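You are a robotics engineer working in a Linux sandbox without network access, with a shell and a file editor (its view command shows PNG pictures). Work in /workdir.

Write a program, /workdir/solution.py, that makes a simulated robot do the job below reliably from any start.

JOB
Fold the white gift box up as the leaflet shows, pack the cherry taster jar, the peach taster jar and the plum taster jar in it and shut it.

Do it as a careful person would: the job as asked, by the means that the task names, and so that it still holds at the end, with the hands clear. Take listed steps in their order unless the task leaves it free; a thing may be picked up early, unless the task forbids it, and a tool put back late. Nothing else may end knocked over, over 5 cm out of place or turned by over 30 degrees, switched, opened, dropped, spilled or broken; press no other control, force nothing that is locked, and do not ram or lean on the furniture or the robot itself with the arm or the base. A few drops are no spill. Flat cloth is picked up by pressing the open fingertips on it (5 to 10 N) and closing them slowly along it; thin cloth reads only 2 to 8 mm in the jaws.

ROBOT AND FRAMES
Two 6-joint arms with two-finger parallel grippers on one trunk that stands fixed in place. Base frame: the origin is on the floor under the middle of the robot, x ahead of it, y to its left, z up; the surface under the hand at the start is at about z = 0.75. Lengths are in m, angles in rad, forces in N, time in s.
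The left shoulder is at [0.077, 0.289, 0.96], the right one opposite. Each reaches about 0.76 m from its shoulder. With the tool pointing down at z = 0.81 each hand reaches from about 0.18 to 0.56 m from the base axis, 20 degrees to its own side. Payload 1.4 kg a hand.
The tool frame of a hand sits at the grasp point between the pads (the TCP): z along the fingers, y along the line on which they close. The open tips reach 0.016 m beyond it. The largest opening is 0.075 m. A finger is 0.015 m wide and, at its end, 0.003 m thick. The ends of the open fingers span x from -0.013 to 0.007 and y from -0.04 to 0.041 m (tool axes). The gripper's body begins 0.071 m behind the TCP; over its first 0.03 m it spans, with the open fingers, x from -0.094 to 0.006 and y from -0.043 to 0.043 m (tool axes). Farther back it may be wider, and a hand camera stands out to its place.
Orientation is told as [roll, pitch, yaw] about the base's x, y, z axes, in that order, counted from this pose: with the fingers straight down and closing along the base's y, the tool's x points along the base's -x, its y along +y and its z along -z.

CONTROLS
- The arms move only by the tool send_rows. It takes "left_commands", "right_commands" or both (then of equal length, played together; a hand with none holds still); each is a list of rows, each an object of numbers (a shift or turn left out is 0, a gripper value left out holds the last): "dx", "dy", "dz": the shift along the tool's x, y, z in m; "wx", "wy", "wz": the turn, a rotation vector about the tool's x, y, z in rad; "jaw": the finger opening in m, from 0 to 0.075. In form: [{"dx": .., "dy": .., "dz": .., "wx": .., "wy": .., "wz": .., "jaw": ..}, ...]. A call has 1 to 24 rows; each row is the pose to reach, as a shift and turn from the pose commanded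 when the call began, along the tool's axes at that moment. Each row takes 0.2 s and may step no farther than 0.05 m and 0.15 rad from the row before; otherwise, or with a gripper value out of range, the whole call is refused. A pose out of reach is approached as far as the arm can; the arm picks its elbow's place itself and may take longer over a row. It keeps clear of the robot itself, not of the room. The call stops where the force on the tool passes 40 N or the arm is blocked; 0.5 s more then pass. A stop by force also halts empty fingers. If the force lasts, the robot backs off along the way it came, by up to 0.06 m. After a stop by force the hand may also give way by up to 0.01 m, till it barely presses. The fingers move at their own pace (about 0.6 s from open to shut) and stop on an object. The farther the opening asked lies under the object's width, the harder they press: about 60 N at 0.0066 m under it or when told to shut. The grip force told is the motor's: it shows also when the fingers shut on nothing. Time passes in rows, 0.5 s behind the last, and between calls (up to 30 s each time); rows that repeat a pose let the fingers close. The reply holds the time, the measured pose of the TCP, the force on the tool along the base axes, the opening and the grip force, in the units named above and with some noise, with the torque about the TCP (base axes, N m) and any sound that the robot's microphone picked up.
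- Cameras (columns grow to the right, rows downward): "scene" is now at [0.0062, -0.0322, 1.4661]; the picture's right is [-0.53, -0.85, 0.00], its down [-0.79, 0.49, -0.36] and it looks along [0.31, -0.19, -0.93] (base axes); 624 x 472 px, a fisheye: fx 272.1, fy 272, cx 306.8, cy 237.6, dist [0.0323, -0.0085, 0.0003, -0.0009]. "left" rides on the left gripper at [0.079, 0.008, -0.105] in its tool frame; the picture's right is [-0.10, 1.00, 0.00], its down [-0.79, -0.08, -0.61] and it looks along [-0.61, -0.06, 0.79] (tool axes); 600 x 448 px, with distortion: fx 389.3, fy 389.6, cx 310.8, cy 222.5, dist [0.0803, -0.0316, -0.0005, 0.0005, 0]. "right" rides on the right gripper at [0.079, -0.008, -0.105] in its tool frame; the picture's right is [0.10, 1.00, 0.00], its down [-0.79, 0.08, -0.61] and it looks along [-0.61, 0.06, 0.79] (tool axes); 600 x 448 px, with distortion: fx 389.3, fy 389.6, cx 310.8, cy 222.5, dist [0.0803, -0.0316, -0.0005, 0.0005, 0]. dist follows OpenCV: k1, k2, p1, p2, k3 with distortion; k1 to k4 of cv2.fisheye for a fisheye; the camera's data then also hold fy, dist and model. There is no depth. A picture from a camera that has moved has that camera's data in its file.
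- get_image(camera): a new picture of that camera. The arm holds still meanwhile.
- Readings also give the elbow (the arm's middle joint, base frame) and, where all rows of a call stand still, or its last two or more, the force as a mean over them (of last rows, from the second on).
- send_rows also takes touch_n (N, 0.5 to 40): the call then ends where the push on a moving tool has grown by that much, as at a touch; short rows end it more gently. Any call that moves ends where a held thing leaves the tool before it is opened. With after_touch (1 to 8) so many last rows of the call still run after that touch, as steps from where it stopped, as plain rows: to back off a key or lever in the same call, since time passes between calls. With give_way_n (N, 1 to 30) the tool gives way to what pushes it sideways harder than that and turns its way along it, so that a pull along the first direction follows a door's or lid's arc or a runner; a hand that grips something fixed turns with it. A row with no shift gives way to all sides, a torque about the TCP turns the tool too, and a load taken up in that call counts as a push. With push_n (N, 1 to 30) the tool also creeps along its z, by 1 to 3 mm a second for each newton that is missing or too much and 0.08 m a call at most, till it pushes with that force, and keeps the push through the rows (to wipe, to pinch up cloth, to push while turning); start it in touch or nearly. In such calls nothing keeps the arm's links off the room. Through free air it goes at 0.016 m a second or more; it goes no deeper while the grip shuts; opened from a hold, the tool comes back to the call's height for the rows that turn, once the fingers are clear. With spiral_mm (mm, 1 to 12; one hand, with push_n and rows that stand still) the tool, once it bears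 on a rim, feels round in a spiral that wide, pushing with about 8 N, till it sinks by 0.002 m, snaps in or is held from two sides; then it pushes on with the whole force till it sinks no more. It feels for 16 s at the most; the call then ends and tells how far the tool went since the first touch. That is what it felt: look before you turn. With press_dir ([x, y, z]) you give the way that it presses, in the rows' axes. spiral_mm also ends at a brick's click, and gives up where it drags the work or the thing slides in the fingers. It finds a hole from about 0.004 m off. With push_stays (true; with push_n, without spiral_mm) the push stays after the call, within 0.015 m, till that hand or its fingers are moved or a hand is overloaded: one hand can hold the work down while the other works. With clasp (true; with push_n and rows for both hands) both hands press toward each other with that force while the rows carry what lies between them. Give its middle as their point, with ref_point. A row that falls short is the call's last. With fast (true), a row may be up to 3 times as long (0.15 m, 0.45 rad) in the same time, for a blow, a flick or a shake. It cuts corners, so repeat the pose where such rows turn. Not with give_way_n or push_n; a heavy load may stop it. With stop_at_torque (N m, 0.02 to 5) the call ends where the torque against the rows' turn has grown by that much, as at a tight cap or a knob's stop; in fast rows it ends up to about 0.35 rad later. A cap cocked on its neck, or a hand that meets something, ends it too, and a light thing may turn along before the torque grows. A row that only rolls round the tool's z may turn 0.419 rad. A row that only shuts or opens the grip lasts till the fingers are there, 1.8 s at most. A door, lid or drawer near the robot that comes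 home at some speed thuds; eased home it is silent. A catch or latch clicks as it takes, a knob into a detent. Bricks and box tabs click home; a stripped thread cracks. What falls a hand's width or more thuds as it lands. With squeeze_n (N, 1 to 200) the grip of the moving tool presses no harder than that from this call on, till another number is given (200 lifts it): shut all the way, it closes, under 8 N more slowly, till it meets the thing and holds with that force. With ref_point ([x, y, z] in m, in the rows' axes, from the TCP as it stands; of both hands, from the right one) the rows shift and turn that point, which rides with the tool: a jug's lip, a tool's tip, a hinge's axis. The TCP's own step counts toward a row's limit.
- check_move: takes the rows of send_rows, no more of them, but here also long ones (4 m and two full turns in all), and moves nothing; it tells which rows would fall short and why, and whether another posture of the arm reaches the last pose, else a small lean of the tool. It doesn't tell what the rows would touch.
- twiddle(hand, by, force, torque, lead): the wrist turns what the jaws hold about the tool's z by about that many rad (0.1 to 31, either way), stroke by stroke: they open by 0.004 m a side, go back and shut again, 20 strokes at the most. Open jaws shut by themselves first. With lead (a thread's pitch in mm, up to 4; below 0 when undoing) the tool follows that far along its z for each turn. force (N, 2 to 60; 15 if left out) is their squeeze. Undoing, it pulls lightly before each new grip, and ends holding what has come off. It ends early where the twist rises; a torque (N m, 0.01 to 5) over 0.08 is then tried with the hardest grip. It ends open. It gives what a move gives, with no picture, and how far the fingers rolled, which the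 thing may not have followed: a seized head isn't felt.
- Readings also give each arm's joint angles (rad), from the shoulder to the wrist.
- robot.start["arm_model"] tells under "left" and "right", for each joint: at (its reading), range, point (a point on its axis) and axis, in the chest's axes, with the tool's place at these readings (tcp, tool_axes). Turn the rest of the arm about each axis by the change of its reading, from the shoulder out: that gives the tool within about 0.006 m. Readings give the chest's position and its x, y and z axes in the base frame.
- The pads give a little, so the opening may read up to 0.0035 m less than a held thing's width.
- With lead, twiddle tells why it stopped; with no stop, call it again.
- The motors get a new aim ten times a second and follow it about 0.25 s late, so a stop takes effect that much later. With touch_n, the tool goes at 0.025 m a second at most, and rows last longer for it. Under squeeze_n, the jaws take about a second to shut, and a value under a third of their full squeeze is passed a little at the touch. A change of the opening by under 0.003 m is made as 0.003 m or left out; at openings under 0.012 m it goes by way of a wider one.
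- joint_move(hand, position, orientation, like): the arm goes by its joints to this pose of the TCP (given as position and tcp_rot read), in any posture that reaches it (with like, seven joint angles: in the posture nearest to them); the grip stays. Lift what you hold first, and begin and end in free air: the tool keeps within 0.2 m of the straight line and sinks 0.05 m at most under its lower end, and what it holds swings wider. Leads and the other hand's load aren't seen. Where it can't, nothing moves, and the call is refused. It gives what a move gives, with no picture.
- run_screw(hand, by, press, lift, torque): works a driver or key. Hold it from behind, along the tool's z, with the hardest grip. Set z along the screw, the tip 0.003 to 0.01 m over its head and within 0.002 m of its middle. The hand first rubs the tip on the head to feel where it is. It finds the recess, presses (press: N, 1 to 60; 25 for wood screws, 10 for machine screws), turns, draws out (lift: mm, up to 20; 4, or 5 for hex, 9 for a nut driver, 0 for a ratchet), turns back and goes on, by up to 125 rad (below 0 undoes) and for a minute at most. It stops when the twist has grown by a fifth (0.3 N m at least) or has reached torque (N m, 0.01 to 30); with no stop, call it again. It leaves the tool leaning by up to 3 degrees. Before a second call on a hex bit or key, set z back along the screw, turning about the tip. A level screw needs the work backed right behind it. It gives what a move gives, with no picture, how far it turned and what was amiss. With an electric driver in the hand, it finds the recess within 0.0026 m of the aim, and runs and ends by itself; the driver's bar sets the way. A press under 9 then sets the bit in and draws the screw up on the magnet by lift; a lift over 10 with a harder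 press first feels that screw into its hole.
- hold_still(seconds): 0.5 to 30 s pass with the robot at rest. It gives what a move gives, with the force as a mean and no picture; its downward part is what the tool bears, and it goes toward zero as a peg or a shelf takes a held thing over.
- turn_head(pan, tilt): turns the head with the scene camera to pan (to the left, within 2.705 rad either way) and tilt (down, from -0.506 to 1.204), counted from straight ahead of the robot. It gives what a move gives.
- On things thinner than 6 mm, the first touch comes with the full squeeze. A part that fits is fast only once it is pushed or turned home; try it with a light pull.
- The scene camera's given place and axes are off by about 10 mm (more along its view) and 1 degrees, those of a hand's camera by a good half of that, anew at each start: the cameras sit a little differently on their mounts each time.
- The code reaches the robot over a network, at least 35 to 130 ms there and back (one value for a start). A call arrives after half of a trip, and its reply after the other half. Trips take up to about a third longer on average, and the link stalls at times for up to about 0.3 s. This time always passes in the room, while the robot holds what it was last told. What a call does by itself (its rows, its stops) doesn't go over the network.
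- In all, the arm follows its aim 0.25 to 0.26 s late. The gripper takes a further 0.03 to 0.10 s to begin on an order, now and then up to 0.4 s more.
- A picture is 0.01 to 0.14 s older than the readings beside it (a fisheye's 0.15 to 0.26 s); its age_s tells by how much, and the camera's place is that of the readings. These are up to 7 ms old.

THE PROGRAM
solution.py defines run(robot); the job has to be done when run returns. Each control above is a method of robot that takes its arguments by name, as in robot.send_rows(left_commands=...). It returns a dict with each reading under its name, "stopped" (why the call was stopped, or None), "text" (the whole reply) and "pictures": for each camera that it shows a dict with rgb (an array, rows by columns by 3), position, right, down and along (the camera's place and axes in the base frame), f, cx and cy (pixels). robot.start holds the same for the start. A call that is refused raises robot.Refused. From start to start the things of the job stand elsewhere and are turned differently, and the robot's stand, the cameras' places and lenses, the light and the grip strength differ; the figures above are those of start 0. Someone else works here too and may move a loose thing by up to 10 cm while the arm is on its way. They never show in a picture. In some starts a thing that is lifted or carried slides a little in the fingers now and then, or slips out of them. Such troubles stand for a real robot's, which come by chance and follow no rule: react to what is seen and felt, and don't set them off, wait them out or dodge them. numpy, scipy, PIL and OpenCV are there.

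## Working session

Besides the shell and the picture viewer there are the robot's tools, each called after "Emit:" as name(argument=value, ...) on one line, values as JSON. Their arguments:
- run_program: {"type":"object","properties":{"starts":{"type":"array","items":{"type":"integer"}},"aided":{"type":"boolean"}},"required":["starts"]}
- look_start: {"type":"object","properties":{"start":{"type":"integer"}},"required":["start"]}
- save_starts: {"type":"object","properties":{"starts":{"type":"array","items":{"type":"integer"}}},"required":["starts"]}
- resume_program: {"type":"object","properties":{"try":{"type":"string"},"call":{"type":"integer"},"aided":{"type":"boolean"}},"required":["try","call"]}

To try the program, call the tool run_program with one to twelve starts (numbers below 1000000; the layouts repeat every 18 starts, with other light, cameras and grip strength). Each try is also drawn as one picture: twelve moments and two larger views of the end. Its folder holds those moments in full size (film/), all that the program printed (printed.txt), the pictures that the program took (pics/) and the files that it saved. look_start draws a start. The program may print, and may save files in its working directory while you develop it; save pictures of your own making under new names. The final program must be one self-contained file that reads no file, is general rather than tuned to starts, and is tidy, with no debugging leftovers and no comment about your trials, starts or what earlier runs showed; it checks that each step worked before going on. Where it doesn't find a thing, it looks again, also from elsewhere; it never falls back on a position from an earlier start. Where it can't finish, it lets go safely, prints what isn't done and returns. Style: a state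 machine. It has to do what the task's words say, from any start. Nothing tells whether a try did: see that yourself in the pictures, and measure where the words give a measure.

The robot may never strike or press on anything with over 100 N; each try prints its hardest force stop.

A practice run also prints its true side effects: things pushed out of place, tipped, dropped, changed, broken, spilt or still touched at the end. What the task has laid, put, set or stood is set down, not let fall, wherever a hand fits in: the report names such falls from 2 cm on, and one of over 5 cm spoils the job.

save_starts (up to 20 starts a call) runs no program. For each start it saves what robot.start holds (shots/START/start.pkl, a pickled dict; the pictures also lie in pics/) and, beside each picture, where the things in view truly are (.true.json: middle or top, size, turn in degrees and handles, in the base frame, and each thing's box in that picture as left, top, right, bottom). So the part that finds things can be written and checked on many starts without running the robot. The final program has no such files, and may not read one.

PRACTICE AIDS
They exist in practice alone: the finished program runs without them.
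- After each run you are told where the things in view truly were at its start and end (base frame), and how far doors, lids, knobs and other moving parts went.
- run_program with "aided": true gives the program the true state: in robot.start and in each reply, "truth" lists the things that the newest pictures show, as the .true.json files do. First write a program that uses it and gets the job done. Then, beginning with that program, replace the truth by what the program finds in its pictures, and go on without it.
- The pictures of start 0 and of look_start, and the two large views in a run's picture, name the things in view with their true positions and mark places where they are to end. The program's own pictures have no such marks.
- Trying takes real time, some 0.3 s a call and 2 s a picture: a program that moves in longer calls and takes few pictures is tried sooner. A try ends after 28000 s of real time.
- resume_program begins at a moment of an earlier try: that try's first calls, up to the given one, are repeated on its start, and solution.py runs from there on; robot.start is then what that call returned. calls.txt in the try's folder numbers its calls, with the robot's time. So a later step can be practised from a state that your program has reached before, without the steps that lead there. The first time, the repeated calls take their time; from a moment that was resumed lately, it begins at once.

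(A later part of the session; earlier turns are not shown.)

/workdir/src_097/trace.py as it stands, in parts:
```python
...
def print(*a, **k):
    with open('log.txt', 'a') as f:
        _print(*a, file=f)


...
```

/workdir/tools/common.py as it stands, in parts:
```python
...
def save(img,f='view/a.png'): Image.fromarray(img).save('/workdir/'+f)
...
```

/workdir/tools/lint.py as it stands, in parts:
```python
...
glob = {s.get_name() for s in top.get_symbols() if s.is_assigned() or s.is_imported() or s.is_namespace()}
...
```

View /workdir/view/a.png

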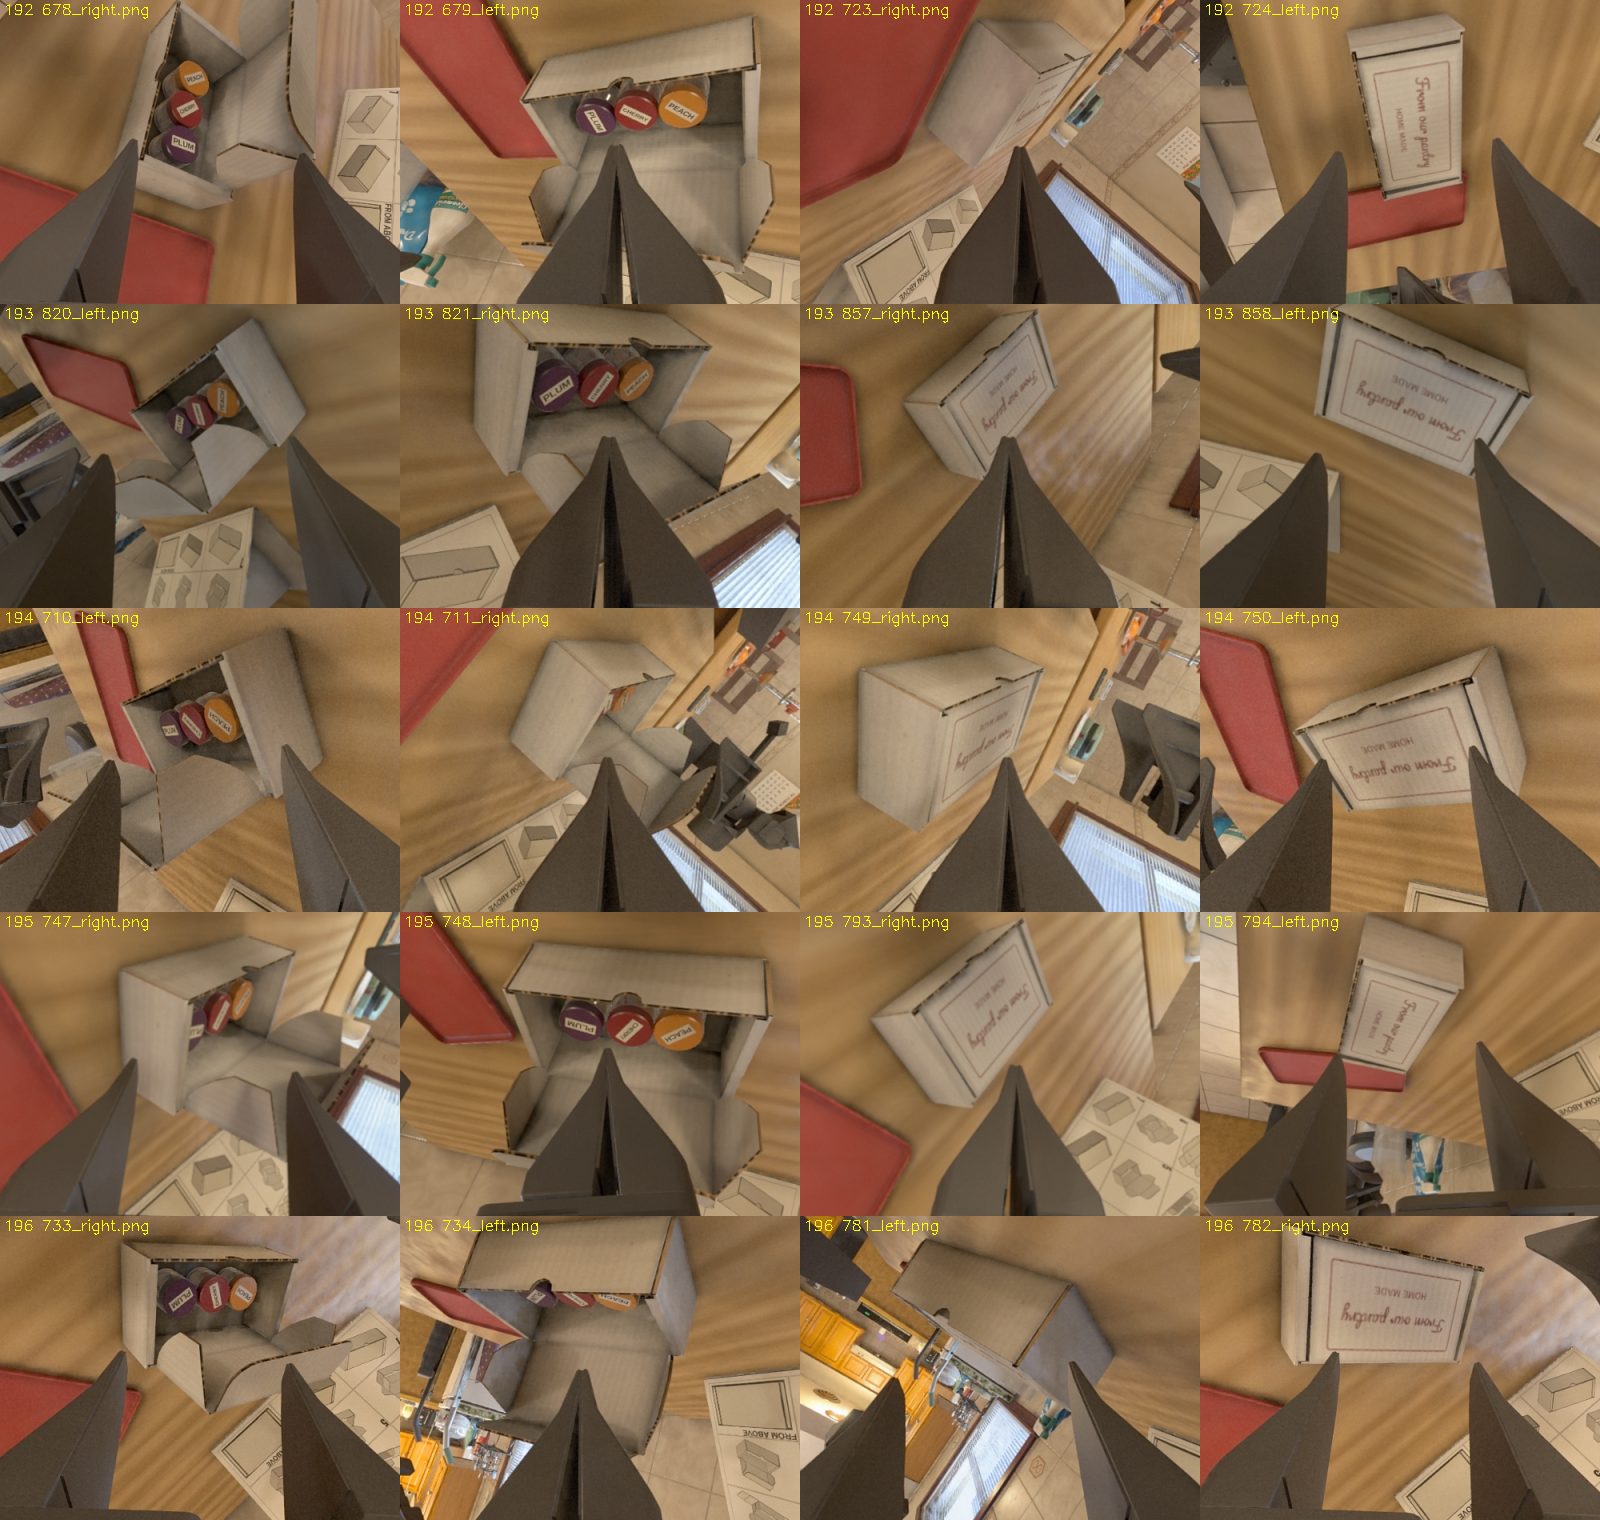

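View /workdir/view/b.png

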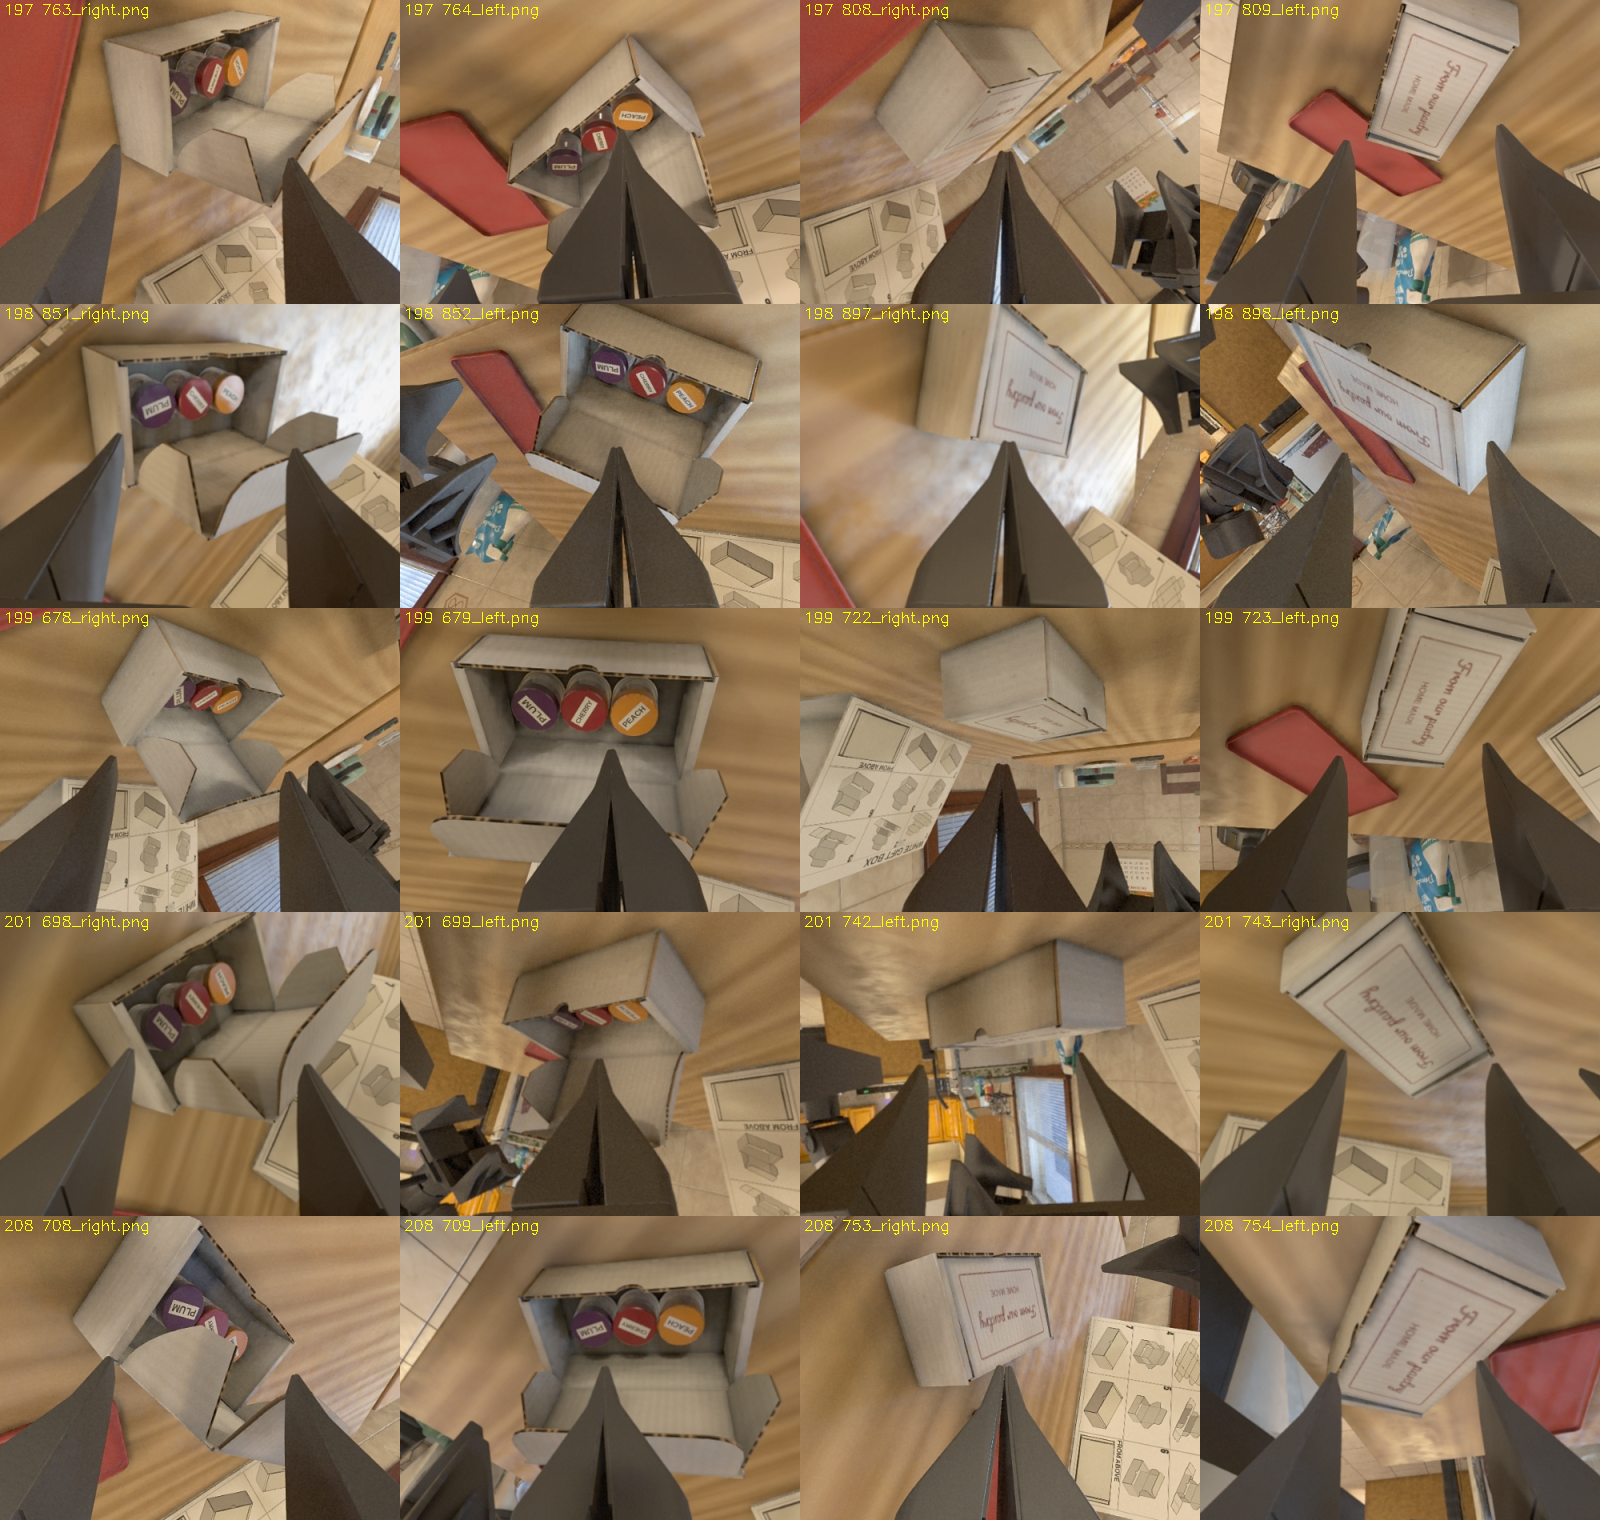

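```bash
cd /workdir && python3 - <<'E'
import glob,re,os,numpy as np,cv2
from PIL import Image
num=lambda g:int(re.findall(r'\d+',os.path.basename(g))[0])
fs=sorted(glob.glob('/workdir/runs/099_start192/pics/*_right.png'),key=num)
fs=[f for f in fs if 455<num(f)<600]
print([num(f) for f in fs])
ims=[]
for f in fs[:20]:
    im=np.array(Image.open(f).convert('RGB'))[:400,50:550]
    im=(255*(im/255.)**0.7).astype('uint8')
    im=cv2.resize(im,None,fx=0.56,fy=0.56,interpolation=cv2.INTER_AREA); cv2.putText(im,os.path.basename(f),(3,14),0,0.5,(255,255,0),1); ims.append(im)
while len(ims)%5: ims.append(ims[0]*0)
Image.fromarray(np.vstack([np.hstack(ims[i:i+5]) for i in range(0,len(ims),5)])).save('/workdir/view/a.png')
E
echo "198:"; cat runs/099_start198/printed.txt | cut -c1-160; grep -v -E "send_rows$|get_image$|hold_still$" runs/099_start198/calls.txt | head
echo lint; python3 tools/lint.py solution.py | grep -v "unused local"; grep -n -E "open\(|pickle|truth|np\.load|imread|imwrite|sleep" solution.py; grep -n "print(" solution.py; grep -n -E "^import|^from" solution.py; grep -n -i -E "#.*(trial|earlier run|start [0-9]|debug)" solution.py; sed -n 1,16p solution.py
```

```text
[459, 473, 478, 485, 496, 498, 509, 523, 525, 534, 550, 552, 563, 583, 587]
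198:
fold: a move was stopped: stopped in row 6 (left hand): the force on the tool passed its limit at 40 N (the readings are from after the stop); the commanded pos
The box is folded, packed and shut.
1 1.6 s turn_head
97 261.7 s joint_move
190 512.4 s joint_move
lint
unused globals {'ear_step', 'run'}
unused attrs set() methods set()
2477:        print("Not done: " + "; ".join(left) if left else "The box is folded, packed and shut.")
2484:            print("%s: %s" % (state.name.lower(), trouble))
8:import re
9:from collections import Counter
10:from enum import Enum, auto
11:from functools import cached_property
12:from itertools import chain, groupby
14:import cv2
15:import numpy as np
16:from scipy.optimize import least_squares
17:from scipy.spatial.transform import Rotation
"""Folds a white mailer box from its flat blank, packs three taster jars in it and shuts it.

The program is a state machine (Packer, at the end of this file). It surveys the table, calibrates the arms and
cameras on the flat blank, and then goes round: fit a jointed model of the box to new pictures, take the first step
of the leaflet that the model shows as undone, plan it for one or two hands, move the box if the hands need that,
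and play the plan. A step counts as done only when the next pictures show it.
"""
import re
from collections import Counter
from enum import Enum, auto
from functools import cached_property
from itertools import chain, groupby

import cv2
import numpy as np
from scipy.optimize import least_squares
```

View /workdir/view/a.png

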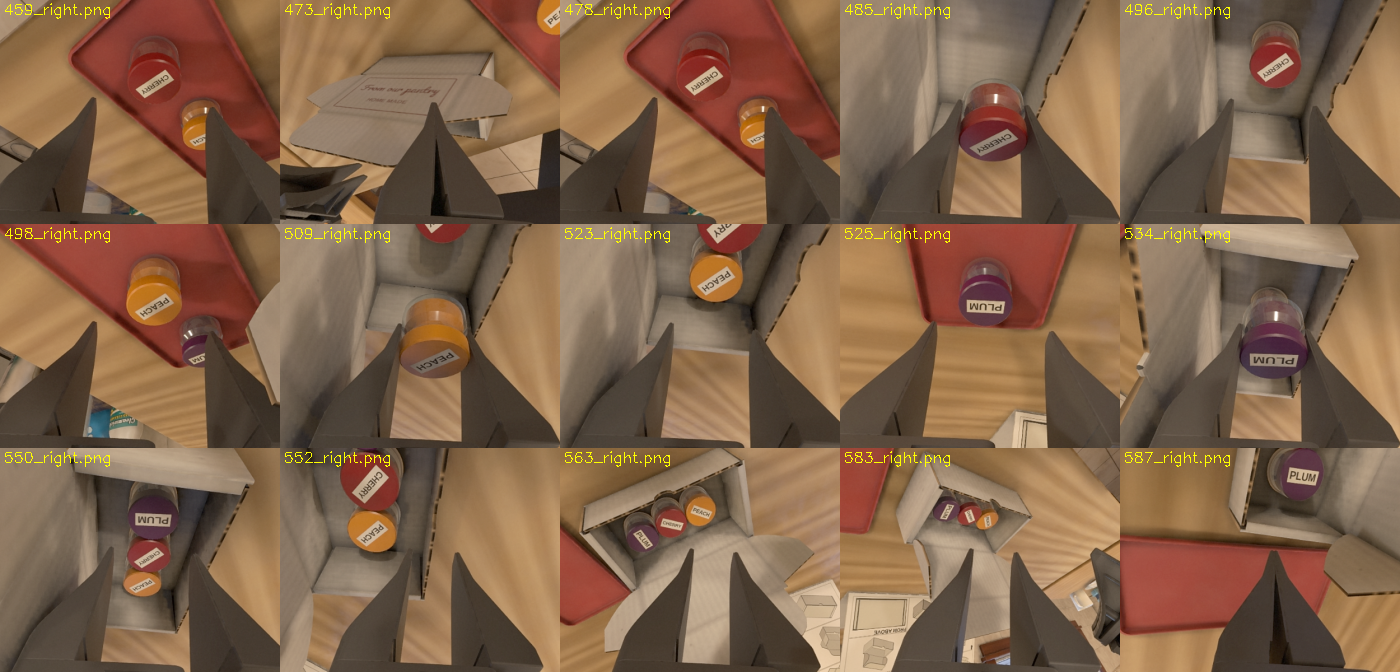

